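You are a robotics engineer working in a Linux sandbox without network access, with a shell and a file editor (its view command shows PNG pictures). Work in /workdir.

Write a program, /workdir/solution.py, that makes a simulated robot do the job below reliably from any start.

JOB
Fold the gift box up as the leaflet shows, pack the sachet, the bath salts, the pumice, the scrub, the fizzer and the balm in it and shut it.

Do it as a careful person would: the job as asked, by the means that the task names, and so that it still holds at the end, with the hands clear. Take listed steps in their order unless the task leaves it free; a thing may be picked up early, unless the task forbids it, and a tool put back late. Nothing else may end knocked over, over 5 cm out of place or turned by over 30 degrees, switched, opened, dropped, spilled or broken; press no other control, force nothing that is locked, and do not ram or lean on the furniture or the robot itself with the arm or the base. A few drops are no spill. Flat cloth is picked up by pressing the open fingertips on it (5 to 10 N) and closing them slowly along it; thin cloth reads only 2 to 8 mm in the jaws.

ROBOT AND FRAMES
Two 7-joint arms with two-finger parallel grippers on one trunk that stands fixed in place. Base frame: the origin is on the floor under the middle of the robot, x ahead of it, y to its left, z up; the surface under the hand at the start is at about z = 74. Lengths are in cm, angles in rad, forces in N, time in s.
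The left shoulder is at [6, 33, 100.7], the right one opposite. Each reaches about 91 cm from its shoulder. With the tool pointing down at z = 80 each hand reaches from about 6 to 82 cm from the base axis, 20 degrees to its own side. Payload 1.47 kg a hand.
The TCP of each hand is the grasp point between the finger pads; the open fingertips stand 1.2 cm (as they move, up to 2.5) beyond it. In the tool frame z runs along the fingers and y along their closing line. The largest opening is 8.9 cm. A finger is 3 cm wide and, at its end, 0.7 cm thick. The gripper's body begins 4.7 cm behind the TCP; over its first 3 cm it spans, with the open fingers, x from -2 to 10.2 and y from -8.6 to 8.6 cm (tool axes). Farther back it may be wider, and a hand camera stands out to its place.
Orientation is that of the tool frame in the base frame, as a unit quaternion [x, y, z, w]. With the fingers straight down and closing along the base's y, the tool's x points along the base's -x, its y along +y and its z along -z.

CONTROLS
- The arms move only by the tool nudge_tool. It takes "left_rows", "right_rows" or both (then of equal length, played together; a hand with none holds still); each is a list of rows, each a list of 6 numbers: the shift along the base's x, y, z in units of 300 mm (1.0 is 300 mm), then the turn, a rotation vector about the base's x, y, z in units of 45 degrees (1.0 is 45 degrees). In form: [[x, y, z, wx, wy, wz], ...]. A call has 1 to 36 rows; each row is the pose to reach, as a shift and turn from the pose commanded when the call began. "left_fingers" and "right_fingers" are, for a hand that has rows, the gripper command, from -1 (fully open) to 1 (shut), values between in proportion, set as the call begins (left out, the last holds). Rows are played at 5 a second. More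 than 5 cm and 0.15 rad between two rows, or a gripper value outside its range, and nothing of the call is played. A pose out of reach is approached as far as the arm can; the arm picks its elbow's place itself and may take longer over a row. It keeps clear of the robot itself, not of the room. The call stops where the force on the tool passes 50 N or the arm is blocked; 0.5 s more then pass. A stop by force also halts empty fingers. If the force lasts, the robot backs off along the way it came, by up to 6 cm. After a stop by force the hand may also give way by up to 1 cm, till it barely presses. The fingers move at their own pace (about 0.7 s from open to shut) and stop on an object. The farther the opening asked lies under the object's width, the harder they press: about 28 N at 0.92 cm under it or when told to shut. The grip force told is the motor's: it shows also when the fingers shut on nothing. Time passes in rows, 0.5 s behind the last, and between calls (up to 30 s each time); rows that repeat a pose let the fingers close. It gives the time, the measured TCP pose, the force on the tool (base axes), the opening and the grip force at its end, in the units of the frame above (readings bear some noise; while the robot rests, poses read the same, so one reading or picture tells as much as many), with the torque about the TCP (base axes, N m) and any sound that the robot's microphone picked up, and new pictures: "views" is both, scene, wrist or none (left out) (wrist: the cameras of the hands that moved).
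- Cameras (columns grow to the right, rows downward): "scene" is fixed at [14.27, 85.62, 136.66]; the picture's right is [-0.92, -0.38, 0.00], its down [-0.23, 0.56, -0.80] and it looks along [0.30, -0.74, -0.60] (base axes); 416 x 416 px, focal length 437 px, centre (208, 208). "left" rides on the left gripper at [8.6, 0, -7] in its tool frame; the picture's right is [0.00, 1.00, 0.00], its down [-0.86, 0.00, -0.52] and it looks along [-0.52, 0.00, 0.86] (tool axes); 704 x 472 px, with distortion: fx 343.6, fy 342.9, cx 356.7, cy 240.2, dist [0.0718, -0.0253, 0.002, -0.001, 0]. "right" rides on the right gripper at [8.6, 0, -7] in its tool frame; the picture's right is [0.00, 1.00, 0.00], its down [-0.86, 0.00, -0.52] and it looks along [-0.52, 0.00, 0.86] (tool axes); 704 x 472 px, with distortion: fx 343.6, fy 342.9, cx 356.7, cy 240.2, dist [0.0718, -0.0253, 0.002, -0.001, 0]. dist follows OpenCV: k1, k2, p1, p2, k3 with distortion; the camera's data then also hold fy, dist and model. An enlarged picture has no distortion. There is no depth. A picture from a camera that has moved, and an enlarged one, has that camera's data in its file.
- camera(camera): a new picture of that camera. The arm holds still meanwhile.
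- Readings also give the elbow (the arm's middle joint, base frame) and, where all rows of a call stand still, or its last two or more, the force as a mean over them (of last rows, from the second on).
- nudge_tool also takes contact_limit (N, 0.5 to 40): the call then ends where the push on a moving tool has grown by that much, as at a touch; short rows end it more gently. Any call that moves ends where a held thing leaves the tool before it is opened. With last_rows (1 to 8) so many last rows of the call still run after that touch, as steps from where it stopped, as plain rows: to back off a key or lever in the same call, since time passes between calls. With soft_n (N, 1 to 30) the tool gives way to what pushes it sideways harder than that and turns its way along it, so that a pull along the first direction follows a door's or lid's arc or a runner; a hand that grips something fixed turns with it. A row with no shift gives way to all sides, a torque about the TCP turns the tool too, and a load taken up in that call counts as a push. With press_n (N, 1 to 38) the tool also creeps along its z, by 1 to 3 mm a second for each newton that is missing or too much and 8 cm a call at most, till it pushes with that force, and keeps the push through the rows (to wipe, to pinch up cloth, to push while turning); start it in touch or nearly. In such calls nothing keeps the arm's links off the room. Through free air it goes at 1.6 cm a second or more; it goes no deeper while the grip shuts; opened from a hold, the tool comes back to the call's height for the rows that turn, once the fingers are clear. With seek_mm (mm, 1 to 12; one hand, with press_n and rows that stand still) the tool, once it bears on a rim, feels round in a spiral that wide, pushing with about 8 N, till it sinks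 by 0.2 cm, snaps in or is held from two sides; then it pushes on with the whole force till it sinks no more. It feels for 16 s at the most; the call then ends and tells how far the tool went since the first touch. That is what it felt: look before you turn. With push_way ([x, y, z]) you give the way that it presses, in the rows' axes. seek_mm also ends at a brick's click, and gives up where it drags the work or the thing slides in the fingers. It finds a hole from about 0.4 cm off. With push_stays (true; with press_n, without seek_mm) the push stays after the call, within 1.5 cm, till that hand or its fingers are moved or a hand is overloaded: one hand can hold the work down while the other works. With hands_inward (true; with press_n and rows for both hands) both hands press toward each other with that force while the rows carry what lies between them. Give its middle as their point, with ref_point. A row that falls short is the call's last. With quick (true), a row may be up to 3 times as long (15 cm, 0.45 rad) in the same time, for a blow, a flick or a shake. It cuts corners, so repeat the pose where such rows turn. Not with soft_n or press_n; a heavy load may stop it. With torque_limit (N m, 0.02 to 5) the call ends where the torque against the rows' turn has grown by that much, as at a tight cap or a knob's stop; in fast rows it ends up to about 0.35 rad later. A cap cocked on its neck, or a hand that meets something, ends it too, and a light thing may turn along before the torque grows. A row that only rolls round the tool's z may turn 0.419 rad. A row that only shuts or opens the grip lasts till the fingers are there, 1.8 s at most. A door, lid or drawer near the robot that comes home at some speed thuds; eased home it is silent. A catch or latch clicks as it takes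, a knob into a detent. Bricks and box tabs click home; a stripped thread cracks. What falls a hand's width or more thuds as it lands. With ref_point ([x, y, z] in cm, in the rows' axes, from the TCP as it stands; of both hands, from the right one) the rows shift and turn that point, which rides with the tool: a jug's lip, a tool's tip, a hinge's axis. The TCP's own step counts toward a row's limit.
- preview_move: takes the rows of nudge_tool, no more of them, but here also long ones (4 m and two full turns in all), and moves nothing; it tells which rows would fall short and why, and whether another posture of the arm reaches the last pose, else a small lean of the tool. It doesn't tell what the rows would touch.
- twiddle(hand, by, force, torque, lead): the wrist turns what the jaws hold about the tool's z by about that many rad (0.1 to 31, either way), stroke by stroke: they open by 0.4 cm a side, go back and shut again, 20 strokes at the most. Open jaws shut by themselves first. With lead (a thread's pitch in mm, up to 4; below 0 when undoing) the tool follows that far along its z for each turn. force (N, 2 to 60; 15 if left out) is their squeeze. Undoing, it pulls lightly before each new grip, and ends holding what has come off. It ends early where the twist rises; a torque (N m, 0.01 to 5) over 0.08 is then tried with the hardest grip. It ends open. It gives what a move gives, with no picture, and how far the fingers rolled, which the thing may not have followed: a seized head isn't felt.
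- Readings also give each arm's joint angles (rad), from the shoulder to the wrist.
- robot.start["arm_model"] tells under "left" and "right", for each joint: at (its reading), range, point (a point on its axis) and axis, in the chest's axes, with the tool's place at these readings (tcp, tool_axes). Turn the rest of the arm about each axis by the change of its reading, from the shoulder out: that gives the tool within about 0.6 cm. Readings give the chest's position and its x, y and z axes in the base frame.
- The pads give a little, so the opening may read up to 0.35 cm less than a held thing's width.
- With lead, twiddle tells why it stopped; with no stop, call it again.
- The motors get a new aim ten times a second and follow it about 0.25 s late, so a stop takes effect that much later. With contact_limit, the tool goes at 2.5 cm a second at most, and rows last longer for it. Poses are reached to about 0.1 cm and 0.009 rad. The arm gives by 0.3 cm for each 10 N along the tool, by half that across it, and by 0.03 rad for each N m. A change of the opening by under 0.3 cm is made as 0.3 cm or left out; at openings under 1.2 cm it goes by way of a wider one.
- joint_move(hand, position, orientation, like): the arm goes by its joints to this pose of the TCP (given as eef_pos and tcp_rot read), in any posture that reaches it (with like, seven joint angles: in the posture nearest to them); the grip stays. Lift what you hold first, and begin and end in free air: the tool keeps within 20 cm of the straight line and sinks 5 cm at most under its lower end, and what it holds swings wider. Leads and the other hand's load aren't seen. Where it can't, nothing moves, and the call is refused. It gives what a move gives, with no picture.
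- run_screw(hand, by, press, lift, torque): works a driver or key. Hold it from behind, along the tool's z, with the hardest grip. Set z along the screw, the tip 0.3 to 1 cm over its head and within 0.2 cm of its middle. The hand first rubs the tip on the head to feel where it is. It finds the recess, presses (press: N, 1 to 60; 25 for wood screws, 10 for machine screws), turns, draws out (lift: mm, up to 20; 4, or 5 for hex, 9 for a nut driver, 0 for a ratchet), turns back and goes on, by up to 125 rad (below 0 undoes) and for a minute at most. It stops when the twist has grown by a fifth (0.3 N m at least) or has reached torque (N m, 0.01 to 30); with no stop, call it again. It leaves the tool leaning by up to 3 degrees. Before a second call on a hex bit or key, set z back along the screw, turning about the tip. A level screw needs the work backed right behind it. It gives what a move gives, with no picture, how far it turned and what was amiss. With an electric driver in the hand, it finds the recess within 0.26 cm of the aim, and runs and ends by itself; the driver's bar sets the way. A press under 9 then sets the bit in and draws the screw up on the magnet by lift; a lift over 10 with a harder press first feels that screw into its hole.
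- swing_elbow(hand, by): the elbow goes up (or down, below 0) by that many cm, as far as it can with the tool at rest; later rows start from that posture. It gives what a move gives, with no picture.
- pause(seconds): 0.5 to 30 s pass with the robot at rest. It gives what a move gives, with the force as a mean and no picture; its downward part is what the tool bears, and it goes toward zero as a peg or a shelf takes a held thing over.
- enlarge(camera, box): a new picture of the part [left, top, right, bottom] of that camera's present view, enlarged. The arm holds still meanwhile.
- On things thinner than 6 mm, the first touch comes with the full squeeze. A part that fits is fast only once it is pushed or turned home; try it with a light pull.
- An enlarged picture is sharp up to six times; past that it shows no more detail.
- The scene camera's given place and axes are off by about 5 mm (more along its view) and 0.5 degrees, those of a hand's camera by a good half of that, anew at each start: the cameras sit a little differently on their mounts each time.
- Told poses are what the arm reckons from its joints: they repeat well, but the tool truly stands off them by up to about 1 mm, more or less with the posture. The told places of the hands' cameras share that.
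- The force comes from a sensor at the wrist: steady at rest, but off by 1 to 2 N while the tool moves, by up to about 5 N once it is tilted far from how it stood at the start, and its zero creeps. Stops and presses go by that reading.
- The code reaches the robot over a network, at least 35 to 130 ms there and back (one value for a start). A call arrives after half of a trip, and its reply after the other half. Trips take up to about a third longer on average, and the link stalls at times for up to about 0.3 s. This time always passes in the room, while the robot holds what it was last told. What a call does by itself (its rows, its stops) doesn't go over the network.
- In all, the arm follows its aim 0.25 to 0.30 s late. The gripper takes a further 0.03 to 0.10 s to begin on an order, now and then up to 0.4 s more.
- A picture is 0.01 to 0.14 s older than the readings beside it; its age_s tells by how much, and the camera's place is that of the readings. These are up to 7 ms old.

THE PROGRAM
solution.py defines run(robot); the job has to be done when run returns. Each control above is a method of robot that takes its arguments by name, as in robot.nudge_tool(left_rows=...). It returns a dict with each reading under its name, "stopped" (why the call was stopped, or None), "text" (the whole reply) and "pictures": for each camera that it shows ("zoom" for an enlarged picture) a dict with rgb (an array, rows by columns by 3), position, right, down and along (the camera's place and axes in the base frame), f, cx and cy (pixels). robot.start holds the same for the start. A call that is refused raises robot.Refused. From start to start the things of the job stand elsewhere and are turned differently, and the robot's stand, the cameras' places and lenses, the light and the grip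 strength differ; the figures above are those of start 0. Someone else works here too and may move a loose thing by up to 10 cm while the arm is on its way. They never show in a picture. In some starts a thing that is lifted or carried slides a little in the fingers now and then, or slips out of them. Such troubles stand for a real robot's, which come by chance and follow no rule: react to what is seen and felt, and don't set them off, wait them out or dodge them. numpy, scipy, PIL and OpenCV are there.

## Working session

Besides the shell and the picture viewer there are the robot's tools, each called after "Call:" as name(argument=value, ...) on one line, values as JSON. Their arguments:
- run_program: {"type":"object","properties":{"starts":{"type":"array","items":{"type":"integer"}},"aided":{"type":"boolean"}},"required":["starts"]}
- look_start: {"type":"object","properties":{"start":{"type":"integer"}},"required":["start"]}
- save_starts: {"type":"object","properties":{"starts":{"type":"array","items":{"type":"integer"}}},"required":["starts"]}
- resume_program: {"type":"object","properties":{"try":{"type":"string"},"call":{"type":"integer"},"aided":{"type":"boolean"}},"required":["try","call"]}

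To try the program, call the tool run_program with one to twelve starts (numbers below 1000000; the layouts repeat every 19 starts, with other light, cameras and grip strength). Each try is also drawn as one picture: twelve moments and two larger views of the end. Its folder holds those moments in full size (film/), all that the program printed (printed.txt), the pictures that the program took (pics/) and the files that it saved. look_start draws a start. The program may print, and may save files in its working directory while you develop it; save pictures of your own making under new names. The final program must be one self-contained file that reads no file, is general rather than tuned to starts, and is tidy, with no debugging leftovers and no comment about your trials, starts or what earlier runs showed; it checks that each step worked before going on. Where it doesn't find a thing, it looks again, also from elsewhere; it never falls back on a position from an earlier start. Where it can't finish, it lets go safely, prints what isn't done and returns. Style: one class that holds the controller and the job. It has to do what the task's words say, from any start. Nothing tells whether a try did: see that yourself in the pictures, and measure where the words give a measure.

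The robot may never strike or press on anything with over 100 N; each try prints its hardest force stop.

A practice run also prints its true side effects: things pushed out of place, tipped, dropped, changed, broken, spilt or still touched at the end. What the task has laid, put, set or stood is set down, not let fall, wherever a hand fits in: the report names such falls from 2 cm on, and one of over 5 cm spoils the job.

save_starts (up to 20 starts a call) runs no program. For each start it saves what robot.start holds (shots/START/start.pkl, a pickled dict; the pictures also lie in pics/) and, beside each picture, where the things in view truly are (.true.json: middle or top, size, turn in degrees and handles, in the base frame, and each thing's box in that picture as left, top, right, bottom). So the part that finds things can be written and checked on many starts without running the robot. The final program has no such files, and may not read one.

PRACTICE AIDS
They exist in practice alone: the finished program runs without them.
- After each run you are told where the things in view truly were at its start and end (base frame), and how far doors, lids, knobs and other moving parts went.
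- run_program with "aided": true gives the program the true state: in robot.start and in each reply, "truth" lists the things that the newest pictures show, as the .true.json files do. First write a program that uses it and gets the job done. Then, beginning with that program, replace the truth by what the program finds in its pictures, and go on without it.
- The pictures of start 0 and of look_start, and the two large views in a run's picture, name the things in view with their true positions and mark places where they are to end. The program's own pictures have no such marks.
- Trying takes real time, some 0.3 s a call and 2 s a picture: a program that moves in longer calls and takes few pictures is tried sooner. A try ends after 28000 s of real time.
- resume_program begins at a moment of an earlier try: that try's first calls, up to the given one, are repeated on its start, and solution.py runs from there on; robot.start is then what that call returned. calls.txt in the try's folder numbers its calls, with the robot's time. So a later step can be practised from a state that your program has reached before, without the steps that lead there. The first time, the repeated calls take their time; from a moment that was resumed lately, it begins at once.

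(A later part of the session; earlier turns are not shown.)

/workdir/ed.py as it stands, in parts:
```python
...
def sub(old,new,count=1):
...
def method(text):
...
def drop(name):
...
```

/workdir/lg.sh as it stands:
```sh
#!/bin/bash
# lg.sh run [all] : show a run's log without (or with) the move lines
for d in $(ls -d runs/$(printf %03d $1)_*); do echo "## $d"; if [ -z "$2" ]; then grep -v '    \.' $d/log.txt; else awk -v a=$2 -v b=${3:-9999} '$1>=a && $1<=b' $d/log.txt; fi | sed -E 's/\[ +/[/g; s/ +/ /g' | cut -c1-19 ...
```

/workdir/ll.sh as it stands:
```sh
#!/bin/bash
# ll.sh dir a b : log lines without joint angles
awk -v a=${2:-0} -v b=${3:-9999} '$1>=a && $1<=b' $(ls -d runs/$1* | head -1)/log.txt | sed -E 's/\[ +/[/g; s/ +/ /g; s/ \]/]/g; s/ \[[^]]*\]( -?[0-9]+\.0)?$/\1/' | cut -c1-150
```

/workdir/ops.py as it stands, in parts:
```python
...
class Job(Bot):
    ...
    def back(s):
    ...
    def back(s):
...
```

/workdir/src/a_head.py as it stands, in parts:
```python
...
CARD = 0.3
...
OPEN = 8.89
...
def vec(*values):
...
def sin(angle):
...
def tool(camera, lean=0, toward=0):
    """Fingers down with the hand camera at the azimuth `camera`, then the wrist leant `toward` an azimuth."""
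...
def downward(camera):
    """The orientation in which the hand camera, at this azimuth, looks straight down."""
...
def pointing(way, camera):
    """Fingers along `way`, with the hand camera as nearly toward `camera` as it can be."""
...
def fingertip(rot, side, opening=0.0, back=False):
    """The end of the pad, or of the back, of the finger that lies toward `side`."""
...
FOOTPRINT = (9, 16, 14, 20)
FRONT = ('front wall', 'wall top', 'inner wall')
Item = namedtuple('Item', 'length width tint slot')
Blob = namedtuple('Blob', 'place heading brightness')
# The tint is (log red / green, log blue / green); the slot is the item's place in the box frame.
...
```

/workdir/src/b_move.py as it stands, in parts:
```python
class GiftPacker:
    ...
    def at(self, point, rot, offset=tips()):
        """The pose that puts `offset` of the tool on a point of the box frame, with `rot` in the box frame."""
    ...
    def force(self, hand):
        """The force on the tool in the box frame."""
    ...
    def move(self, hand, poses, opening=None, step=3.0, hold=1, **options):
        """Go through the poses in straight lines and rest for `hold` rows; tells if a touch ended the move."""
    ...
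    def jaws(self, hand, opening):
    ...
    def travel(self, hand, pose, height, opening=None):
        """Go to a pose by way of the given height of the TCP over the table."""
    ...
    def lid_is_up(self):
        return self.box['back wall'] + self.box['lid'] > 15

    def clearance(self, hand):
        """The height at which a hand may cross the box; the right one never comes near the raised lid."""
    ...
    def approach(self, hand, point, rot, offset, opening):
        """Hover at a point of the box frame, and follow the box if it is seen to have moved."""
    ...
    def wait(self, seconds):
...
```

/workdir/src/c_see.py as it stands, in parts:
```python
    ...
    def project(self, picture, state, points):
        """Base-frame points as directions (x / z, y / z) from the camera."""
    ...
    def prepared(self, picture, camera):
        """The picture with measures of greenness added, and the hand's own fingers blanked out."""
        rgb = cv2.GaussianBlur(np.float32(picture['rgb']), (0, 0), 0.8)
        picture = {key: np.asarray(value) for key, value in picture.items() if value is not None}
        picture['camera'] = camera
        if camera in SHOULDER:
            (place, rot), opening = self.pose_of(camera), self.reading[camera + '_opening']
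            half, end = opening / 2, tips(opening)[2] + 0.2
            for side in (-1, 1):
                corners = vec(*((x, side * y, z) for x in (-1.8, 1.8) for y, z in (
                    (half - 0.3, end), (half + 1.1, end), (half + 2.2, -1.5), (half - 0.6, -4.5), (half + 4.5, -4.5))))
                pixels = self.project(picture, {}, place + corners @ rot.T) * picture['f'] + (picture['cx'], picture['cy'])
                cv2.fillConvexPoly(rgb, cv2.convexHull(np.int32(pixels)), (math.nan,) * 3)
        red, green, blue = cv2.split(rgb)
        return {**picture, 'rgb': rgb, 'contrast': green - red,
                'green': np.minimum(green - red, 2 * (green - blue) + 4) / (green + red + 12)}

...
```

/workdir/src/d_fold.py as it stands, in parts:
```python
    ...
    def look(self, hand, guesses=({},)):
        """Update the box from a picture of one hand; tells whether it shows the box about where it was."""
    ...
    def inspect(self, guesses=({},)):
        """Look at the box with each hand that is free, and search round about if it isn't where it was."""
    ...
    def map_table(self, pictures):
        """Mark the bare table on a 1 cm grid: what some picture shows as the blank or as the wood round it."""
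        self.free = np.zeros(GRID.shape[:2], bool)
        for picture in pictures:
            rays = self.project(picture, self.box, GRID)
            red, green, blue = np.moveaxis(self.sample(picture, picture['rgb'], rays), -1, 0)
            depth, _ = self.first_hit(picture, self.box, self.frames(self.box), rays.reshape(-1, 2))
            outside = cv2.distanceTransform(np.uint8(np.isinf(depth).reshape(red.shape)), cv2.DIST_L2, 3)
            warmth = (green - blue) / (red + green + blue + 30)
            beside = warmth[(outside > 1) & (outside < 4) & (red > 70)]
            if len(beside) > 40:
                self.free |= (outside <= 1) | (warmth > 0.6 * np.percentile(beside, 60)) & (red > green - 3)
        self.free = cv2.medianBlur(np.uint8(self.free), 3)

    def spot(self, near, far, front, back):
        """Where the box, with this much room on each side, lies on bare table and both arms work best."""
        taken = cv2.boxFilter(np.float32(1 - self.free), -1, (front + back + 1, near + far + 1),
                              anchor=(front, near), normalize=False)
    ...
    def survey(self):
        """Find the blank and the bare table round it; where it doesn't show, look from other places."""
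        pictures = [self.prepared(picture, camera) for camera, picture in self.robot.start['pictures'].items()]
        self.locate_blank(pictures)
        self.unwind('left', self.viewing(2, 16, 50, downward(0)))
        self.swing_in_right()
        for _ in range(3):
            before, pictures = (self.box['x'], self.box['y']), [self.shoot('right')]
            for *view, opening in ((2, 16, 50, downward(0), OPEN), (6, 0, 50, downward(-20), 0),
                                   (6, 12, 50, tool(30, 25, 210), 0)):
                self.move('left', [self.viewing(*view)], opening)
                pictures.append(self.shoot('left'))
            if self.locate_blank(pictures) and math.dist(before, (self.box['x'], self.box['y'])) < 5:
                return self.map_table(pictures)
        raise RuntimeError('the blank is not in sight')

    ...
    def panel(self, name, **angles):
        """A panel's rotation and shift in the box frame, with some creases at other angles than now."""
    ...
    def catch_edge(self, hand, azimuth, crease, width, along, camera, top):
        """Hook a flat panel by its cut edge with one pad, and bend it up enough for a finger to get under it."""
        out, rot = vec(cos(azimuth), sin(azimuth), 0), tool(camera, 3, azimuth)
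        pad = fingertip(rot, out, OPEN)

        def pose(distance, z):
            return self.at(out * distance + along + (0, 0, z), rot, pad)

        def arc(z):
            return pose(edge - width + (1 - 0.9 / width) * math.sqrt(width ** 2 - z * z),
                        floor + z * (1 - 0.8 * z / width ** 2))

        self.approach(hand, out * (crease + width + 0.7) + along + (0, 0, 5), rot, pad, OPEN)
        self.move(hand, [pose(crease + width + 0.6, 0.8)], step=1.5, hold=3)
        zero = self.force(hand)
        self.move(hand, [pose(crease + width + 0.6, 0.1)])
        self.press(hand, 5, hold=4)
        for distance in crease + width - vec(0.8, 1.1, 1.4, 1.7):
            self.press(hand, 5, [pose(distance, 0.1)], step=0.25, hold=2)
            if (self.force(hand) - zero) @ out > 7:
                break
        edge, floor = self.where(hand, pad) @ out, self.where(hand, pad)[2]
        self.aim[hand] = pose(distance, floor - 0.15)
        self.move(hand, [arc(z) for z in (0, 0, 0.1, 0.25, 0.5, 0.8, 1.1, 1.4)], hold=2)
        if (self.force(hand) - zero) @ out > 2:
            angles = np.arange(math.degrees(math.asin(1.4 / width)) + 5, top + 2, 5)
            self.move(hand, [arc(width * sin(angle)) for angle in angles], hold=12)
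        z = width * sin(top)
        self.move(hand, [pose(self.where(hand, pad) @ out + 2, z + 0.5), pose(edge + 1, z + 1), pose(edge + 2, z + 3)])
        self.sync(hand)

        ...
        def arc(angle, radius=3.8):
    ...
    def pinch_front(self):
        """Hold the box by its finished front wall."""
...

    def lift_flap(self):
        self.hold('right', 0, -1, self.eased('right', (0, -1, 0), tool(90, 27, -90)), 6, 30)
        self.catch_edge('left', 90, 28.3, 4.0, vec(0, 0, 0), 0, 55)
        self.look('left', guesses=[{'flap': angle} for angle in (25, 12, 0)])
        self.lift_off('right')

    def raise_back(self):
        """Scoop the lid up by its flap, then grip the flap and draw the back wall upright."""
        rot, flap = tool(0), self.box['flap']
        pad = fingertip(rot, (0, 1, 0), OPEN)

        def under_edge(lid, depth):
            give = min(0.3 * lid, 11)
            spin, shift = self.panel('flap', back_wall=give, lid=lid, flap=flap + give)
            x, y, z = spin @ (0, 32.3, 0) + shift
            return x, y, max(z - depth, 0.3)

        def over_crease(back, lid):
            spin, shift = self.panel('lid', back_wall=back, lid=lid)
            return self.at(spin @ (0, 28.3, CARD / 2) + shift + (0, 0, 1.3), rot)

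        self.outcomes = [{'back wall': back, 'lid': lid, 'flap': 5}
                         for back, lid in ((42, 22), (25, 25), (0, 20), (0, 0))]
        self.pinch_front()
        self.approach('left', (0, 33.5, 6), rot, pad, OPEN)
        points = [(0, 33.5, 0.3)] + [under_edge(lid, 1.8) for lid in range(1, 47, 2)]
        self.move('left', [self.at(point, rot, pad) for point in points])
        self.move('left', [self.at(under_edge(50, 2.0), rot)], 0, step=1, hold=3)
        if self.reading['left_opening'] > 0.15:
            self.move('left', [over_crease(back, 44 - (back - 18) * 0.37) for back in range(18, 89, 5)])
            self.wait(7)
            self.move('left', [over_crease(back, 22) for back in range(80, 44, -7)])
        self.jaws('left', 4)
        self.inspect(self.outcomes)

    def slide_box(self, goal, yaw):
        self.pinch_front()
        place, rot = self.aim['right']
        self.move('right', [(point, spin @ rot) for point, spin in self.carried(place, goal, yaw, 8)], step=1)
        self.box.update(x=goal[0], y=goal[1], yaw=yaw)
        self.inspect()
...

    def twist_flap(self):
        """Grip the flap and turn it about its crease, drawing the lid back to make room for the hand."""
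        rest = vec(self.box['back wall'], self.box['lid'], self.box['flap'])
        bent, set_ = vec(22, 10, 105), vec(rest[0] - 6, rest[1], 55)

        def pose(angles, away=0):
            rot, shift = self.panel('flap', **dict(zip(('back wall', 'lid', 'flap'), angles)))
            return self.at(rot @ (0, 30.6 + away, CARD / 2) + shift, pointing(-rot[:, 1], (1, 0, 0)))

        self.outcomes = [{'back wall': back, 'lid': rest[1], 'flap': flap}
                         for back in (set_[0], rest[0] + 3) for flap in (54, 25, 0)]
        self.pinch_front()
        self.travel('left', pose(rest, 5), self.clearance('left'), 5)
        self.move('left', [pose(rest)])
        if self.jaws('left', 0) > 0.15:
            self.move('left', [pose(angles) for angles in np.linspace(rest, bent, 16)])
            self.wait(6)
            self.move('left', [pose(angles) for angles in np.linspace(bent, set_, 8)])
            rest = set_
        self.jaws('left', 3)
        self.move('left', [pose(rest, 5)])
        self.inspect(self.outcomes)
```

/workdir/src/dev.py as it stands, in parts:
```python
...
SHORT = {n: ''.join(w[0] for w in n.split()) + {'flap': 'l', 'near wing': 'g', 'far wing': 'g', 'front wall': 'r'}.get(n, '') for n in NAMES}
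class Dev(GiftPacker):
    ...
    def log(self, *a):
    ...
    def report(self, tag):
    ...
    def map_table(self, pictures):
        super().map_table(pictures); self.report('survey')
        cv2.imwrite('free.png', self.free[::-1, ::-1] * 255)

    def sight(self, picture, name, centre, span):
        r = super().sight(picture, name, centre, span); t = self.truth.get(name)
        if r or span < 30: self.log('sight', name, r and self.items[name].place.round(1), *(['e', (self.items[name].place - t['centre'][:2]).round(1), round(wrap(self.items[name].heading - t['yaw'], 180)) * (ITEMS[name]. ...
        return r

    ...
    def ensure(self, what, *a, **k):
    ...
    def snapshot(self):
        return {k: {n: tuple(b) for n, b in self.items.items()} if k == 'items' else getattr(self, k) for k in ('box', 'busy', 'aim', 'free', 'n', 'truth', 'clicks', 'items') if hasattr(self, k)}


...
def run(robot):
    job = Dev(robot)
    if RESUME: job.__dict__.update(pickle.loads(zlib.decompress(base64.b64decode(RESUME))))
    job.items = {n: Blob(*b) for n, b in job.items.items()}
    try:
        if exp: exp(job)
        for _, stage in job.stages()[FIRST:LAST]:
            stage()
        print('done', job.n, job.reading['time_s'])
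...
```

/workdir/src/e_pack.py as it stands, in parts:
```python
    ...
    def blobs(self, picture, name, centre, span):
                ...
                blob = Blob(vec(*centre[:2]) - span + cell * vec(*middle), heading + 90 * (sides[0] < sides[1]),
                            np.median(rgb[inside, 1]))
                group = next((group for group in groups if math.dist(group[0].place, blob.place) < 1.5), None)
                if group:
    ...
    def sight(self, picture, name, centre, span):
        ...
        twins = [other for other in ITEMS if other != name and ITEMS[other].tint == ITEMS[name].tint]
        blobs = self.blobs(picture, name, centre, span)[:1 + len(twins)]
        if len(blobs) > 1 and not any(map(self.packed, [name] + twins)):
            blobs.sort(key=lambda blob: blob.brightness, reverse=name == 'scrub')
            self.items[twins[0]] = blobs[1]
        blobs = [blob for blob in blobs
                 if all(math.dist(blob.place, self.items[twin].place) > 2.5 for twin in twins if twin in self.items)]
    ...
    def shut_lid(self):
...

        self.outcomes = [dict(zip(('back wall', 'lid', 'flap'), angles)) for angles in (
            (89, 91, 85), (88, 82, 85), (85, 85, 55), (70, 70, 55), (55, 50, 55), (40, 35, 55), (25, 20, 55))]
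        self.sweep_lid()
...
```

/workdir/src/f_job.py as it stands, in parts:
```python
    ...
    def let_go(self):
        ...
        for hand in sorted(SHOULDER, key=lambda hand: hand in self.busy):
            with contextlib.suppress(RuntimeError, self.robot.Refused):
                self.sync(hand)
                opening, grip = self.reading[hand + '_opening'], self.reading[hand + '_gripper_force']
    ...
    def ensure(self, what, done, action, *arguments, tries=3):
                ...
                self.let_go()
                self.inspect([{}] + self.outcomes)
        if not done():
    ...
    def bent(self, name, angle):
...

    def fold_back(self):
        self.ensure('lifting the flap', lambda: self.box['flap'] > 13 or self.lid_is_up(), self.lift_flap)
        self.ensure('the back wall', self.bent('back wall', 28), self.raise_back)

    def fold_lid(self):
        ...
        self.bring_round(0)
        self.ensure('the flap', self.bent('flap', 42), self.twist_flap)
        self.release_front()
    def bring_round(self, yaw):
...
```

```bash
cd /workdir && cat > p.py <<'EOF'
from ed import *
sub("""            for *view, opening in ((2, 16, 50, downward(0), OPEN), (6, 0, 50, downward(-20), 0),
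                                   (6, 12, 50, tool(30, 25, 210), 0)):
""","""            for *view, opening in ((2, 16, 50, downward(0), OPEN), (6, 0, 50, downward(-20), 0),
                                   (max(-15, 40 - self.box['x']), 6, 48, downward(0), 0),
                                   (6, 12, 50, tool(30, 25, 210), OPEN)):
""")
sub("""        self.free = cv2.medianBlur(np.uint8(self.free), 3)
""","""        self.free = cv2.medianBlur(np.uint8(self.free), 3)
        for operation, length in ((cv2.MORPH_CLOSE, 9), (cv2.MORPH_OPEN, 23)):
            self.free = cv2.morphologyEx(self.free, operation, np.ones((1, length), np.uint8))
        self.table_edge = self.free.argmax(0)[self.free.any(0)].min()
""")
method('''
    def lift_flap(self):
        self.pinch_front()
        self.catch_edge('left', 90, 28.3, 4.0, vec(0, 0, 0), 0, 55)
        self.look('left', guesses=[{'flap': angle} for angle in (25, 12, 0)])

    def scoop_lid(self):
        """Lift the lid with a pad under its flap, so that it keeps enough of a slant for the flap to be gripped."""
        rot, flap = tool(0), self.box['flap']
        pad = fingertip(rot, (0, 1, 0), OPEN)

        def under_edge(lid):
            give = min(0.3 * lid, 11)
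            spin, shift = self.panel('flap', back_wall=give, lid=lid, flap=flap + give)
            x, y, z = spin @ (0, 32.3, 0) + shift
            return x, y, max(z - 1.8, 0.3)

        self.outcomes = [dict(zip(LID, angles)) for angles in ((0, 28, 30), (0, 18, 38), (0, 8, 35), (0, 0, flap))]
        self.pinch_front()
        self.approach('left', (0, 33.5, 6), rot, pad, OPEN)
        points = [(0, 33.5, 0.3)] + [under_edge(lid) for lid in range(1, 51, 2)]
        self.move('left', [self.at(point, rot, pad) for point in points])
        self.wait(3)
        self.move('left', [self.at((0, 33, 15), rot, pad)], step=1)
        self.inspect(self.outcomes)

    def can_grip_flap(self):
        return self.box['back wall'] + self.box['lid'] > 10 and sum(self.box[name] for name in LID) > 42

    def steer_lid(self, bent, relaxed):
        """Grip the flap; by it, take the back wall, the lid and the flap to the bent angles and ease them back."""
        def pose(angles, away=0):
            rot, shift = self.panel('flap', **dict(zip(LID, angles)))
            return self.at(rot @ (0, 30.6 + away, CARD / 2) + shift, pointing(-rot[:, 1], (1, 0, 0)))

        rest = [self.box[name] for name in LID]
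        self.outcomes = [dict(zip(LID, angles)) for angles in np.linspace(relaxed, rest, 4)]
        self.pinch_front()
        self.travel('left', pose(rest, 5), self.clearance('left'), 5)
        self.move('left', [pose(rest)])
        if self.jaws('left', 0) > 0.15:
            self.move('left', [pose(angles) for angles in np.linspace(rest, bent, 18)])
            self.wait(7)
            self.move('left', [pose(angles) for angles in np.linspace(bent, relaxed, 8)])
            rest = relaxed
        self.jaws('left', 3)
        self.move('left', [pose(rest, 5)])
        self.inspect(self.outcomes)
''')
drop('raise_back'); drop('twist_flap')
sub("FRONT = ('front wall', 'wall top', 'inner wall')\n","FRONT = ('front wall', 'wall top', 'inner wall')\nLID = ('back wall', 'lid', 'flap')\n")
sub("""        self.ensure('the back wall', self.bent('back wall', 28), self.raise_back)""",
"""        self.ensure('lifting the lid', self.can_grip_flap, self.scoop_lid)
        self.ensure('the back wall', self.bent('back wall', 27), self.steer_lid, (88, 20, -16), (37, 23, 3))""")
sub("""        self.ensure('the flap', self.bent('flap', 42), self.twist_flap)""",
"""        relaxed = self.box['back wall'] - 6, self.box['lid'], 55
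        self.ensure('the flap', self.bent('flap', 42), self.steer_lid, (22, 10, 105), relaxed)""")
sub("dict(zip(('back wall', 'lid', 'flap'), angles)) for angles in (\n            (89","dict(zip(LID, angles)) for angles in (\n            (89")
sub("""                self.inspect([{}] + self.outcomes)""","""                with contextlib.suppress(RuntimeError, self.robot.Refused):
                    self.inspect([{}] + self.outcomes)""")
sub("""                            np.median(rgb[inside, 1]))
""","""                            np.median(rgb[inside].max(1)))
                if blob.brightness < 68 or blob.place[0] < self.table_edge:
                    continue
""")
sub("""        blobs = self.blobs(picture, name, centre, span)[:1 + len(twins)]
""","""        blobs = self.blobs(picture, name, centre, span)
        if name in self.items:
            blobs = [blob for blob in blobs if math.dist(blob.place, self.items[name].place) < 1.5][:1] or blobs
        del blobs[1 + len(twins):]
""")
sub("""                pixels = self.project(picture, {}, place + corners @ rot.T) * picture['f'] + (picture['cx'], picture['cy'])
""","""                rays = self.project(picture, {}, place + corners @ rot.T)
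                pixels = rays * picture['f'] + (picture['cx'], picture['cy'])
""")
sub("for k in ('box', 'busy', 'aim', 'free',","for k in ('box', 'busy', 'aim', 'free', 'table_edge',")
sub("    job.items = {n: Blob","    job.__dict__.setdefault('table_edge', 0)\n    job.items = {n: Blob")
sub("self.report('survey')","self.report(f'survey edge {self.table_edge}')")
sub("self.items[name].place.round(1), *(","self.items[name].place.round(1), r and round(float(self.items[name].brightness)), *(")
EOF
python3 p.py && tail -c 300 src/d_fold.py && cat x.py && X=x.py python3 multi.py 4 6 080_start209:316 080_start210:369
```

```text
ening)], opening, hold=2)
        self.move('left', [pose(8, 0.6)], 0, hold=2)
        self.wait(5)
        self.move('left', [pose(25, 3.5)], 3.5)
        self.move('left', [pose(45, 4.8, 0, 2.5)], 7.3, hold=2)
        self.move('left', [pose(45, 4.8, 8, 2.5)])
        self.inspect(self.outcomes)

def exp(s):
    pass
[504.6, 613.4]
```

Call:
resume_program(try="080_start210", call=369, aided=true)

```text
start 210: the program ran to its end; ended at 683 s after 44 calls; force stops 0; side effects: gift box front is still touched; gift box inner is still touched; picture: runs/081_start210/film.png
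truly, at the start (base frame, cm): gift box middle [67.9, 23.4, 74.1], turned 38.0 degrees; sachet middle [58.6, -13.4, 75.6], turned 65.0 degrees; gift box inside top [67.8, 23.6, 74.3], turned 38.0 degrees; bath salts middle [78.1, -14.5, 75.7], turned 56.0 degrees; pumice middle [66.2, -17.9, 75.5], turned 61.0 degrees; scrub middle [74.0, -22.0, 75.6], turned 53.0 degrees; fizzer middle [62.8, -5.8, 75.6], turned 61.0 degrees; balm middle [70.5, -10.2, 75.4], turned 71.0 degrees; gift box left side middle [58.4, 16.0, 74.1], turned to 0.0 degrees (shut 90.0, open 0.0); gift box left back ear middle [51.9, 24.2, 74.1], turned to 0.0 degrees (shut 90.0, open 0.0); gift box left front ear middle [65.1, 7.5, 74.1], turned to -0.0 degrees (shut 90.0, open 0.0); gift box left lid wing middle [46.2, 33.0, 74.1], turned to 0.0 degrees (shut 90.0, open 0.0); gift box back wall middle [61.3, 31.7, 74.1], turned to -0.0 degrees (shut 90.0, open 0.0); pink toiletry tray middle [68.3, -14.0, 74.6], turned 61.0 degrees; gift box front wall middle [74.4, 15.1, 74.1], turned to -0.0 degrees (shut 90.0, open 0.0); gift box lid middle [55.1, 39.6, 74.1], turned to -0.0 degrees (shut 90.0, open 0.0)
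truly, at the end (base frame, cm): gift box middle [64.4, 21.2, 74.2], turned -1.0 degrees; sachet middle [58.6, -13.4, 75.6], turned 65.0 degrees; gift box inside top [64.4, 21.3, 74.3], turned -1.0 degrees; bath salts middle [78.1, -14.5, 75.7], turned 56.0 degrees; pumice middle [66.2, -17.9, 75.5], turned 61.0 degrees; scrub middle [74.0, -22.0, 75.6], turned 53.0 degrees; fizzer middle [62.8, -5.8, 75.6], turned 61.0 degrees; balm middle [70.5, -10.2, 75.4], turned 71.0 degrees; gift box wall top middle [64.2, 13.3, 79.0], turned to 80.4 degrees (shut 90.0, open 0.0); gift box inner wall middle [64.2, 13.6, 76.7], turned to 100.0 degrees (shut 90.0, open 0.0); gift box front wall middle [64.2, 13.0, 76.6], turned to 89.6 degrees (shut 90.0, open 0.0); gift box lid flap middle [65.2, 51.4, 74.2], turned to 1.2 degrees (shut 90.0, open 0.0); gift box lid middle [64.9, 41.8, 74.2], turned to 0.0 degrees (shut 90.0, open 0.0); gift box left side middle [54.7, 21.4, 76.6], turned to 89.1 degrees (shut 90.0, open 0.0); gift box right side middle [74.1, 20.9, 76.6], turned to 88.9 degrees (shut 90.0, open 0.0); gift box right lid wing middle [76.0, 41.8, 74.2], turned to 0.0 degrees (shut 90.0, open 0.0)
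truly, parts that move: gift box left side turns from 90 (shut) to 0 (open) degrees: 0 at the start, 0 to 149 on the way, 89.1 at the end; gift box left back ear turns from 90 (shut) to 0 (open) degrees: 0 at the start, -37.9 to 148.5 on the way, 87.2 at the end; gift box left front ear turns from 90 (shut) to 0 (open) degrees: -0 at the start, -37.9 to 147.2 on the way, 89.6 at the end; gift box left lid wing turns from 90 (shut) to 0 (open) degrees: 0 at the start, 0 to 0.1 on the way, 0.1 at the end; gift box back wall turns from 90 (shut) to 0 (open) degrees: -0 at the start, -0 to -0 on the way, 0 at the end; gift box front wall turns from 90 (shut) to 0 (open) degrees: -0 at the start, -0 to 90.8 on the way, 89.6 at the end; gift box lid turns from 90 (shut) to 0 (open) degrees: -0 at the start, -0 to 6.4 on the way, 0 at the end; gift box right back ear turns from 90 (shut) to 0 (open) degrees: 0 at the start, -27.9 to 143.1 on the way, 83.4 at the end
run > fold_back > ensure > ensure RuntimeError('lifting the flap has failed')
```

Call:
resume_program(try="080_start209", call=316, aided=true)

```text
start 209: the program ran to its end; ended at 593 s after 49 calls; force stops 0; side effects: gift box front is still touched; gift box inner is still touched; picture: runs/082_start209/film.png
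truly, at the start (base frame, cm): gift box middle [38.0, 16.4, 74.1], turned 2.0 degrees; sachet middle [52.9, -29.8, 75.6], turned -125.0 degrees; gift box inside top [38.0, 16.5, 74.3], turned 2.0 degrees; bath salts middle [33.9, -25.4, 75.7], turned -134.0 degrees; pumice middle [46.2, -24.1, 75.5], turned -129.0 degrees; scrub middle [39.2, -18.7, 75.6], turned -137.0 degrees; fizzer middle [47.5, -36.6, 75.6], turned -129.0 degrees; balm middle [40.7, -31.0, 75.4], turned -119.0 degrees; pink toiletry tray middle [43.4, -27.6, 74.6], turned -129.0 degrees; gift box inner wall middle [38.6, 0.4, 74.1], turned to 0.0 degrees (shut 90.0, open 0.0); gift box right front ear middle [50.4, 6.1, 74.1], turned to -0.0 degrees (shut 90.0, open 0.0); gift box leaflet middle [65.7, 12.8, 87.3], turned -95.0 degrees; gift box wall top middle [38.5, 3.1, 74.1], turned to -0.0 degrees (shut 90.0, open 0.0); gift box front wall middle [38.4, 5.8, 74.1], turned to -0.0 degrees (shut 90.0, open 0.0); gift box right side middle [50.1, 16.8, 74.1], turned to 0.0 degrees (shut 90.0, open 0.0); gift box left front ear middle [26.4, 5.2, 74.1], turned to -0.0 degrees (shut 90.0, open 0.0)
truly, at the end (base frame, cm): gift box middle [37.3, 20.3, 74.2], turned -2.0 degrees; sachet middle [52.9, -29.8, 75.6], turned -125.0 degrees; gift box inside top [37.3, 20.4, 74.3], turned -2.0 degrees; bath salts middle [33.9, -25.4, 75.7], turned -134.0 degrees; pumice middle [46.2, -24.1, 75.5], turned -129.0 degrees; scrub middle [39.2, -18.7, 75.6], turned -137.0 degrees; fizzer middle [47.5, -36.6, 75.6], turned -129.0 degrees; balm middle [40.7, -31.0, 75.4], turned -119.0 degrees; gift box wall top middle [37.0, 12.4, 79.0], turned to 80.9 degrees (shut 90.0, open 0.0); gift box inner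 wall middle [37.0, 12.7, 76.7], turned to 99.6 degrees (shut 90.0, open 0.0); gift box front wall middle [37.0, 12.1, 76.6], turned to 89.6 degrees (shut 90.0, open 0.0); gift box left front ear middle [30.3, 12.7, 76.6], turned to 89.6 degrees (shut 90.0, open 0.0); gift box right front ear middle [43.8, 12.2, 76.6], turned to 89.6 degrees (shut 90.0, open 0.0); gift box left side middle [27.7, 20.6, 76.6], turned to 90.0 degrees (shut 90.0, open 0.0); gift box right side middle [47.0, 19.9, 76.6], turned to 88.9 degrees (shut 90.0, open 0.0); gift box left back ear middle [30.6, 28.5, 76.6], turned to 85.9 degrees (shut 90.0, open 0.0)
truly, parts that move: gift box inner wall turns from 90 (shut) to 0 (open) degrees: 0 at the start, 0 to 109.9 on the way, 99.6 at the end; gift box right front ear turns from 90 (shut) to 0 (open) degrees: -0 at the start, -27.9 to 145.9 on the way, 89.6 at the end; gift box wall top turns from 90 (shut) to 0 (open) degrees: -0 at the start, -0 to 97.7 on the way, 80.9 at the end; gift box front wall turns from 90 (shut) to 0 (open) degrees: -0 at the start, -0 to 90.6 on the way, 89.6 at the end; gift box right side turns from 90 (shut) to 0 (open) degrees: 0 at the start, 0 to 146.7 on the way, 88.9 at the end; gift box left front ear turns from 90 (shut) to 0 (open) degrees: -0 at the start, -68.1 to 148.2 on the way, 89.6 at the end; gift box lid turns from 90 (shut) to 0 (open) degrees: 0 at the start, 0 to 51.4 on the way, 50.4 at the end; gift box back wall turns from 90 (shut) to 0 (open) degrees: -0 at the start, -0 to -0 on the way, 0 at the end
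run > fold_back > ensure > ensure RuntimeError('lifting the lid has failed')
```

```bash
cd /workdir && sed -i -e :a -e '/^\n*$/{$d;N;ba' -e '}' src/d_fold.py; for r in 81 82; do ./lg.sh $r | grep -v SWING | sed -E 's/ t[0-9]+ / /; s/fwr.* iw[0-9/]+//; s/ nw[0-9].*fbe[0-9/]+/ ../' | cut -c1-110; done; ./ll.sh 081 | grep -A8 -m1 " l \[-\?0\.[0-9]* 28\.[0-9]* -0" | cut -c1-80
```

```text
## runs/081_start210
369 == lifting the flap
373 look0 r 77/77 64.44 21.11 -1.5 e(0.0 0.0 0.5)  ..
379 look1 l 46/47 64.60 21.24 -1.5 e(0.2 0.0 0.5)  ..
389 look2 l 48/48 64.54 21.18 -1.4 e(0.1 -0.0 -0.4)  fl7/1 ..
391 look3 l 51/51 64.58 21.16 -1.5 e(0.2 -0.0 -0.5)  fl7/1 ..
401 look4 l 48/48 64.54 21.16 -1.4 e(0.1 0.1 -0.4)  fl7/1 ..
403 look5 l 51/52 64.58 21.14 -1.5 e(0.2 -0.1 -0.5)  fl7/1 ..
413 look6 l 53/53 64.56 21.16 -1.4 e(0.2 -0.0 -0.4)  fl6/1 ..
413 run > fold_back > ensure > ensure RuntimeError('lifting the flap has failed')
## runs/082_start209
316 == lifting the flap
320 look0 r 60/60 37.19 20.31 -2.1 e(-0.0 0.0 -0.1)  ..
326 look1 l 53/53 37.38 20.33 -2.1 e(0.1 0.0 -0.1)  ..
334 look2 l 48/49 37.47 20.38 -1.9 e(0.2 0.1 0.1)  fl25/22 ..
334 == lifting the lid
336 look3 l 46/47 37.49 20.37 -1.9 e(0.2 0.1 0.1)  fl25/22 ..
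343 look4 l 215/236 37.25 20.31 -2.2 e(-0.0 0.0 -0.2)  l20/51 fl21/23 ..
347 look5 l 29/30 37.43 20.33 -2.1 e(0.1 0.0 -0.1)  l21/18 fl21 ..
354 look6 l 214/235 37.29 20.28 -2.2 e(-0.0 -0.0 -0.2)  l19/50 fl21/23 ..
358 look7 l 37/38 37.46 20.35 -2.1 e(0.2 0.1 -0.1)  l20/17 fl21/23 ..
365 look8 l 213/234 37.28 20.28 -2.2 e(-0.0 -0.0 -0.2)  l19/50 fl20/23 ..
365 run > fold_back > ensure > ensure RuntimeError('lifting the lid has failed')
380 t626 . move l [0. 28.42 -0.17] [0.2 -0.2 0.6] 8.84 g0
381 t628 . move l [-0.02 28.41 -0.88] [0. -0.3 0.4] 8.84 g0
382 t629 . move l [0.05 28.54 -0.97] [-0.8 -0.2 3.5] 8.92 g2
383 t631 . move l [0.05 27.54 -0.95] [-0.3 4.2 5.2] 8.92 g1
384 t633 . move l [0.03 27.47 -0.96] [0.3 6.6 5.1] 8.92 g2
385 t634 . move l [0.01 27.31 -0.97] [1.1 8. 4.8] 8.92 g2
386 t637 . move l [-0.08 27.05 0.19] [1. 8.7 0.8] 8.92 g1
387 t641 . move l [-0.09 26.49 1.79] [1. 13.7 2.] 8.92 g1
388 t643 . move l [-0.02 29.3 5.03] [0.3 0. 0.3] 8.84 g0
```

```bash
cd /workdir && cat > p.py <<'EOF'
from ed import *
sub("""            return pose(edge - width + (1 - 0.9 / width) * math.sqrt""","""            return pose(edge - width + (1 - beyond / width) * math.sqrt""")
sub("""            if (self.force(hand) - zero) @ out > 7:
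                break
""","""            push = (self.force(hand) - zero) @ out
            if push > 7:
                break
""")
sub("""        self.aim[hand] = pose(distance, floor - 0.15)
""","""        beyond = np.clip(16 * (edge - distance) / max(push, 7), 0.9, 1.7)
        self.aim[hand] = pose(distance, floor - 0.15)
""")
sub('''        """Hook a flat panel by its cut edge with one pad, and bend it up enough for a finger to get under it."""
''','''        """Hook a flat panel by its cut edge with one pad, and bend it up enough for a finger to get under it.

        The pad aims as far beyond the edge as it takes to push with about 16 N, since a stretched arm gives more.
        """
''')
sub("sum(self.box[name] for name in LID) > 42","sum(self.box[name] for name in LID) > 33")
sub("""    def fold_back(self):
""","""    def fold_back(self):
        self.bring_round(0)
""")
EOF
python3 p.py && X=x.py python3 multi.py 4 6 080_start209:316 080_start210:369
```

```text
[504.6, 613.4]
```

Call:
resume_program(try="080_start210", call=369, aided=true)

```text
start 210: the program ran to its end; ended at 692 s after 49 calls; force stops 0; side effects: gift box front is still touched; gift box inner is still touched; picture: runs/083_start210/film.png
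truly, at the start (base frame, cm): gift box middle [67.9, 23.4, 74.1], turned 38.0 degrees; sachet middle [58.6, -13.4, 75.6], turned 65.0 degrees; gift box inside top [67.8, 23.6, 74.3], turned 38.0 degrees; bath salts middle [78.1, -14.5, 75.7], turned 56.0 degrees; pumice middle [66.2, -17.9, 75.5], turned 61.0 degrees; scrub middle [74.0, -22.0, 75.6], turned 53.0 degrees; fizzer middle [62.8, -5.8, 75.6], turned 61.0 degrees; balm middle [70.5, -10.2, 75.4], turned 71.0 degrees; gift box left side middle [58.4, 16.0, 74.1], turned to 0.0 degrees (shut 90.0, open 0.0); gift box left back ear middle [51.9, 24.2, 74.1], turned to 0.0 degrees (shut 90.0, open 0.0); gift box left front ear middle [65.1, 7.5, 74.1], turned to -0.0 degrees (shut 90.0, open 0.0); gift box left lid wing middle [46.2, 33.0, 74.1], turned to 0.0 degrees (shut 90.0, open 0.0); gift box back wall middle [61.3, 31.7, 74.1], turned to -0.0 degrees (shut 90.0, open 0.0); pink toiletry tray middle [68.3, -14.0, 74.6], turned 61.0 degrees; gift box front wall middle [74.4, 15.1, 74.1], turned to -0.0 degrees (shut 90.0, open 0.0); gift box lid middle [55.1, 39.6, 74.1], turned to -0.0 degrees (shut 90.0, open 0.0)
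truly, at the end (base frame, cm): gift box middle [63.0, 13.1, 74.2], turned 0.0 degrees; sachet middle [58.6, -13.4, 75.6], turned 65.0 degrees; gift box inside top [63.0, 13.2, 74.3], turned 0.0 degrees; bath salts middle [78.1, -14.5, 75.7], turned 56.0 degrees; pumice middle [66.2, -17.9, 75.5], turned 61.0 degrees; scrub middle [74.0, -22.0, 75.6], turned 53.0 degrees; fizzer middle [62.8, -5.8, 75.6], turned 61.0 degrees; balm middle [70.5, -10.2, 75.4], turned 71.0 degrees; gift box wall top middle [63.0, 5.2, 79.0], turned to 80.2 degrees (shut 90.0, open 0.0); gift box inner wall middle [63.0, 5.6, 76.7], turned to 100.2 degrees (shut 90.0, open 0.0); gift box front wall middle [63.0, 4.9, 76.6], turned to 89.6 degrees (shut 90.0, open 0.0); gift box lid flap middle [62.9, 43.3, 74.2], turned to 1.1 degrees (shut 90.0, open 0.0); gift box lid middle [62.9, 33.7, 74.2], turned to 0.0 degrees (shut 90.0, open 0.0); gift box left side middle [53.3, 13.1, 76.6], turned to 89.1 degrees (shut 90.0, open 0.0); gift box right side middle [72.7, 13.1, 76.6], turned to 88.9 degrees (shut 90.0, open 0.0); gift box right lid wing middle [74.0, 34.0, 74.2], turned to 0.0 degrees (shut 90.0, open 0.0)
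truly, parts that move: gift box left side turns from 90 (shut) to 0 (open) degrees: 0 at the start, 0 to 89.1 on the way, 89.1 at the end; gift box left back ear turns from 90 (shut) to 0 (open) degrees: 0 at the start, 0 to 87.3 on the way, 87.2 at the end; gift box left front ear turns from 90 (shut) to 0 (open) degrees: -0 at the start, -0 to 89.6 on the way, 89.6 at the end; gift box left lid wing turns from 90 (shut) to 0 (open) degrees: 0 at the start, 0 to 0.1 on the way, 0.1 at the end; gift box back wall turns from 90 (shut) to 0 (open) degrees: -0 at the start, -0.1 to -0 on the way, -0 at the end; gift box front wall turns from 90 (shut) to 0 (open) degrees: -0 at the start, -0 to 90.5 on the way, 89.6 at the end; gift box lid turns from 90 (shut) to 0 (open) degrees: -0 at the start, -0 to 7 on the way, 0 at the end; gift box wall top turns from 90 (shut) to 0 (open) degrees: 80.3 at the start, 80.2 to 80.7 on the way, 80.2 at the end
run > fold_back > ensure > ensure RuntimeError('lifting the flap has failed')
```

Call:
resume_program(try="080_start209", call=316, aided=true)

```text
start 209: the program ran to its end; ended at 767 s after 146 calls; force stops 0; side effects: none; picture: runs/084_start209/film.png
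truly, at the start (base frame, cm): gift box middle [38.0, 16.4, 74.1], turned 2.0 degrees; sachet middle [52.9, -29.8, 75.6], turned -125.0 degrees; gift box inside top [38.0, 16.5, 74.3], turned 2.0 degrees; bath salts middle [33.9, -25.4, 75.7], turned -134.0 degrees; pumice middle [46.2, -24.1, 75.5], turned -129.0 degrees; scrub middle [39.2, -18.7, 75.6], turned -137.0 degrees; fizzer middle [47.5, -36.6, 75.6], turned -129.0 degrees; balm middle [40.7, -31.0, 75.4], turned -119.0 degrees; pink toiletry tray middle [43.4, -27.6, 74.6], turned -129.0 degrees; gift box inner wall middle [38.6, 0.4, 74.1], turned to 0.0 degrees (shut 90.0, open 0.0); gift box right front ear middle [50.4, 6.1, 74.1], turned to -0.0 degrees (shut 90.0, open 0.0); gift box leaflet middle [65.7, 12.8, 87.3], turned -95.0 degrees; gift box wall top middle [38.5, 3.1, 74.1], turned to -0.0 degrees (shut 90.0, open 0.0); gift box front wall middle [38.4, 5.8, 74.1], turned to -0.0 degrees (shut 90.0, open 0.0); gift box right side middle [50.1, 16.8, 74.1], turned to 0.0 degrees (shut 90.0, open 0.0); gift box left front ear middle [26.4, 5.2, 74.1], turned to -0.0 degrees (shut 90.0, open 0.0)
truly, at the end (base frame, cm): gift box middle [39.1, 19.9, 74.1], turned 0.0 degrees; sachet middle [52.9, -29.8, 75.6], turned -125.0 degrees; gift box inside top [39.1, 20.1, 74.3], turned 0.0 degrees; bath salts middle [33.9, -25.4, 75.7], turned -134.0 degrees; pumice middle [46.2, -24.1, 75.5], turned -129.0 degrees; scrub middle [39.2, -18.7, 75.6], turned -137.0 degrees; fizzer middle [47.5, -36.6, 75.6], turned -129.0 degrees; balm middle [40.7, -31.0, 75.4], turned -119.0 degrees; gift box wall top middle [39.0, 12.0, 79.0], turned to 80.9 degrees (shut 90.0, open 0.0); gift box inner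 wall middle [39.0, 12.4, 76.7], turned to 98.1 degrees (shut 90.0, open 0.0); gift box front wall middle [39.0, 11.7, 76.6], turned to 89.5 degrees (shut 90.0, open 0.0); gift box left front ear middle [32.3, 12.1, 76.6], turned to 89.6 degrees (shut 90.0, open 0.0); gift box right front ear middle [45.8, 12.0, 76.6], turned to 89.6 degrees (shut 90.0, open 0.0); gift box left side middle [29.4, 19.9, 76.6], turned to 90.0 degrees (shut 90.0, open 0.0); gift box right side middle [48.8, 19.9, 76.6], turned to 88.8 degrees (shut 90.0, open 0.0); gift box lid flap middle [39.1, 42.2, 89.5], turned to 55.6 degrees (shut 90.0, open 0.0)
truly, parts that move: gift box inner wall turns from 90 (shut) to 0 (open) degrees: 0 at the start, 0 to 99.4 on the way, 98.1 at the end; gift box right front ear turns from 90 (shut) to 0 (open) degrees: -0 at the start, -0 to 90 on the way, 89.6 at the end; gift box wall top turns from 90 (shut) to 0 (open) degrees: -0 at the start, -0 to 81.1 on the way, 80.9 at the end; gift box front wall turns from 90 (shut) to 0 (open) degrees: -0 at the start, -0 to 90.5 on the way, 89.5 at the end; gift box right side turns from 90 (shut) to 0 (open) degrees: 0 at the start, 0 to 88.9 on the way, 88.8 at the end; gift box left front ear turns from 90 (shut) to 0 (open) degrees: -0 at the start, -0 to 90 on the way, 89.6 at the end; gift box left back ear turns from 90 (shut) to 0 (open) degrees: 86 at the start, 85.9 to 86 on the way, 86 at the end; gift box right back ear turns from 90 (shut) to 0 (open) degrees: 85.6 at the start, 85.5 to 85.6 on the way, 85.5 at the end
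done 462 766.9
```

```bash
cd /workdir && cat > sum.sh <<'EOF'
#!/bin/bash
# sum.sh run : stage lines with the last look before each, and troubles
for d in $(ls -d runs/$1*); do echo "## $d"; grep -v '    \.' $d/log.txt | sed -E 's/ t[0-9]+ / /; s/\[ +/[/g; s/ +/ /g' | awk '/ look/{l=$0; next} / ==| run >/{if(l)print "   ",l; l=""; print; next} /SHORT|STOP|UNWIND/ && !/changed by|held thing/{print substr($0,1,70)}' | sed -E 's/look[0-9]+ [lrs]+ //; s/e\([^)]*\) //' | sed -E "${2:-}" | cut -c1-130; done
EOF
chmod +x sum.sh; for r in 083 084; do ./sum.sh $r 's/fwr.* iw[0-9/]+//; s/ (nw|nfe|nbe|fw|ffe|fbe)[0-9/]+//g'; done
```

```text
## runs/083_start210
369 == moving the box within reach
    380 183/215 63.05 13.15 -0.1 
380 == lifting the flap
    418 53/53 63.15 13.10 0.1  fl4/1
418 run > fold_back > ensure > ensure RuntimeError('lifting the flap has failed')
## runs/084_start209
316 == moving the box within reach
316 == lifting the flap
    334 48/48 37.39 20.34 -1.9  fl25/22
334 == lifting the lid
    343 215/235 37.20 20.27 -2.2  l20/18 fl21/23
343 == the back wall
    357 192/213 37.21 20.30 -2.2  bw33/-0 l24 fl1
357 == moving the box within reach
    360 186/210 38.94 19.95 4.5  bw33/-0 l24 fl1
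360 == the far wing
    374 175/199 38.94 19.96 4.5  bw34/-0 l21 fl1/-3 fwg78
374 == the far wing
    391 185/217 38.90 19.97 4.6  bw34/-0 l22 fl1/-3 fwg91
391 == moving the box within reach
    394 201/223 39.04 20.04 -11.9  bw34/-0 l22 fl1/-3 fwg91
394 == the near wing
    408 182/205 39.04 20.04 -11.9  bw33/-0 l22 fl1/-3 nwg81/79 fwg91
408 == the near wing
    442 193/214 39.06 20.01 -11.9  bw32/-0 l22 fl1/-3 nwg102 fwg91
442 == moving the box within reach
    445 186/203 39.00 20.00 -0.4  bw32/-0 l22 fl1/-3 nwg102 fwg91
445 == the flap
```

```bash
cd /workdir && ./ll.sh 083 381 405 | sed -E 's/ t[0-9]+ / /; s/fwr.* iw[0-9/]+//; s/ nw[0-9].*fbe[0-9/]+/ ../' | cut -c1-90; ./ll.sh 084 326 334 | cut -c1-80; ./ll.sh 084 374 442 | grep -E "look|==" | sed -E 's/.*bw/bw/; s/ (nw|nfe|nbe|fw|ffe|fbe)[0-9/]+//g'
```

```text
381 . move l [-0.95 10.84 20.69] [-0.1 0. 0.6] 5.95 g0
382 . move l [0.02 28.5 11.55] [0.2 -0.5 0.7] 8.84 g0
383 . move l [-0.02 28.56 4.] [0.1 -0.2 0.4] 8.84 g0
384 look2 l 46/46 63.15 13.13 -0.0 e(0.2 0.0 -0.0)  ..
385 . move l [0.02 28.35 -0.13] [0.1 -0.2 0.5] 8.84 g0
386 . move l [-0.03 28.43 -0.86] [0.2 -0.2 0.9] 8.84 g0
387 . move l [0.05 28.51 -0.98] [-1. -0.1 3.6] 8.92 g2
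388 . move l [0.1 27.49 -0.93] [0.7 5.1 4.3] 8.88 g1
389 . move l [0.12 27.36 -0.94] [0.1 6.4 4.6] 8.92 g1
390 . move l [0.1 27.22 -0.94] [0. 7.9 5.4] 8.92 g1
391 . move l [-0. 26.64 0.19] [0.8 12.2 1.1] 8.92 g2
392 . move l [0.01 26.13 1.8] [1.4 16.3 2.4] 8.92 g1
393 . move l [-0.03 29.2 5.01] [0. 0. 0.9] 8.84 g0
394 look3 l 48/49 63.16 13.11 0.1 e(0.2 0.0 0.1)  fl7/1 ..
395 . move l [-0.02 28.49 4.02] [0.3 -0. 0.9] 8.84 g0
396 look4 l 51/51 63.15 13.08 0.0 e(0.2 -0.0 0.0)  fl7/1 ..
397 . move l [-0.03 28.37 -0.14] [0.3 0. 0.7] 8.84 g0
398 . move l [-0.02 28.37 -0.85] [0.3 -0.6 1.] 8.84 g0
399 . move l [0.02 28.46 -0.92] [-1.1 -0.6 3.7] 8.92 g1
400 . move l [0.16 27.53 -0.94] [-0.5 4.8 5.] 8.88 g2
401 . move l [0.15 27.36 -0.92] [0.6 6.6 4.6] 8.92 g1
402 . move l [0.12 27.21 -0.97] [0.4 8.6 5.2] 8.92 g2
403 . move l [0.02 26.72 0.22] [1.1 11.5 1.] 8.92 g2
404 . move l [0.02 26.17 1.83] [1.4 16.6 2.4] 8.92 g2
405 . move l [0.01 29.14 5.06] [0.1 -0.4 0.4] 8.84 g0
326 t516 look1 l 53/54 37.38 20.31 -2.1 e(0.1 0.1 -0.1) fwr89 wt85/81 iw95/99 nw
327 t518 . move l [-0.13 28.31 -0.22] [-0.1 1. -0.] 8.9 g0
328 t519 . move l [-0.11 28.34 -0.89] [-0.2 0.9 0.2] 8.9 g0
329 t520 . move l [-0.11 28.45 -1.02] [-1.6 1.4 4.] 8.93 g0
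330 t522 . move l [-0.01 27.35 -0.97] [-0.8 8.7 4.3] 8.93 g0
331 t525 . move l [0.04 26.83 0.39] [0.2 14.9 0.8] 8.93 g0
332 t529 . move l [0.05 25.54 1.97] [-1.5 10.5 5.5] 8.93 g0
333 t531 . move l [-0.12 29.33 5.2] [-0.2 0.9 0.] 8.9 g0
334 t531 look2 l 48/48 37.39 20.34 -1.9 e(0.2 0.1 0.1) fwr89 wt85/81 iw95/99 fl2
334 t531 == lifting the lid
bw34/-0 l21 fl1/-3 fwg78
374 t613 == the far wing
bw34/-0 l22 fl1/-3 fwg91
391 t642 == moving the box within reach
bw34/-0 l22 fl1/-3 fwg91
394 t646 == the near wing
bw33/-0 l22 fl1/-3 nwg81/79 
408 t675 == the near wing
bw33/-0 l22/24 fl1/-3 nwg90 
bw32/-0 l22 fl1/-3 nwg102 fw
442 t731 == moving the box within reach
```

```bash
cd /workdir && cat > p.py <<'EOF'
from ed import *
sub("""        if (self.force(hand) - zero) @ out > 2:
            angles = np.arange(math.degrees(math.asin(1.4 / width)) + 5, top + 2, 5)
            self.move(hand, [arc(width * sin(angle)) for angle in angles], hold=12)
""","""        angles = np.arange(math.degrees(math.asin(1.4 / width)) + 5, top + 2, 5)
        self.move(hand, [arc(width * sin(angle)) for angle in angles], step=0.6, hold=12)
""")
drop('scoop_lid'); drop('can_grip_flap')
method('''
    def lift_lid(self):
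        """Lift the lid by the cut edge of its flap, so that it keeps enough of a slant for the flap to be gripped."""
        self.outcomes = [dict(zip(LID, (0, lid, flap))) for lid in (22, 11, 0) for flap in (0, 25)]
        self.pinch_front()
        self.catch_edge('left', 90, 12.95, 19.35, vec(0, 0, 0), 0, 55)
        self.inspect(self.outcomes)

    def steer_lid(self, bent, relaxed):
        """Grip the flap; by it, take the back wall, the lid and the flap to the bent angles and ease them back."""
        def pose(angles, away=0):
            rot, shift = self.panel('flap', **dict(zip(LID, angles)))
            return self.at(rot @ (0, 30.3 + away, CARD / 2) + shift, pointing(-rot[:, 1], (1, 0, 0)))

        rest = [self.box[name] for name in LID]
        self.outcomes = [dict(zip(LID, angles)) for angles in np.linspace(relaxed, rest, 4)]
        rest[2] = max(rest[2], 45 - rest[0] - rest[1])
        self.pinch_front()
        self.travel('left', pose(rest, 5), self.clearance('left'), 6)
        self.move('left', [pose(rest)])
        if self.jaws('left', 0) > 0.15:
            self.move('left', [pose(angles) for angles in np.linspace(rest, bent, 18)])
            self.wait(7)
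            self.move('left', [pose(angles) for angles in np.linspace(bent, relaxed, 8)])
            rest = relaxed
        self.jaws('left', 3)
        self.move('left', [pose(rest, 5)])
        self.inspect(self.outcomes)
''') if 0 else None
s=open('src/d_fold.py').read()
s=s.replace("def lift_flap(","def lift_lid("); open('src/d_fold.py','w').write(s)
method('''
    def lift_lid(self):
        """Lift the lid by the cut edge of its flap, so that it keeps enough of a slant for the flap to be gripped."""
        self.outcomes = [dict(zip(LID, (0, lid, flap))) for lid in (22, 11, 0) for flap in (0, 25)]
        self.pinch_front()
        self.catch_edge('left', 90, 12.95, 19.35, vec(0, 0, 0), 0, 55)
        self.inspect(self.outcomes)
''')
sub("(0, 30.6 + away, CARD / 2)","(0, 30.3 + away, CARD / 2)")
sub("""        self.pinch_front()
        self.travel('left', pose(rest, 5), self.clearance('left'), 5)
""","""        rest[2] = max(rest[2], 45 - rest[0] - rest[1])
        self.pinch_front()
        self.travel('left', pose(rest, 5), self.clearance('left'), 6)
""")
sub("""        self.ensure('lifting the flap', lambda: self.box['flap'] > 13 or self.lid_is_up(), self.lift_flap)
        self.ensure('lifting the lid', self.can_grip_flap, self.scoop_lid)
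""","""        self.ensure('lifting the lid', self.lid_is_up, self.lift_lid)
""")
sub("self.box['back wall'] + self.box['lid'] > 15","self.box['back wall'] + self.box['lid'] > 11")
EOF
python3 p.py && X=x.py python3 multi.py 4 5 080_start209:316 080_start210:369
```

```text
[504.6, 613.4]
```

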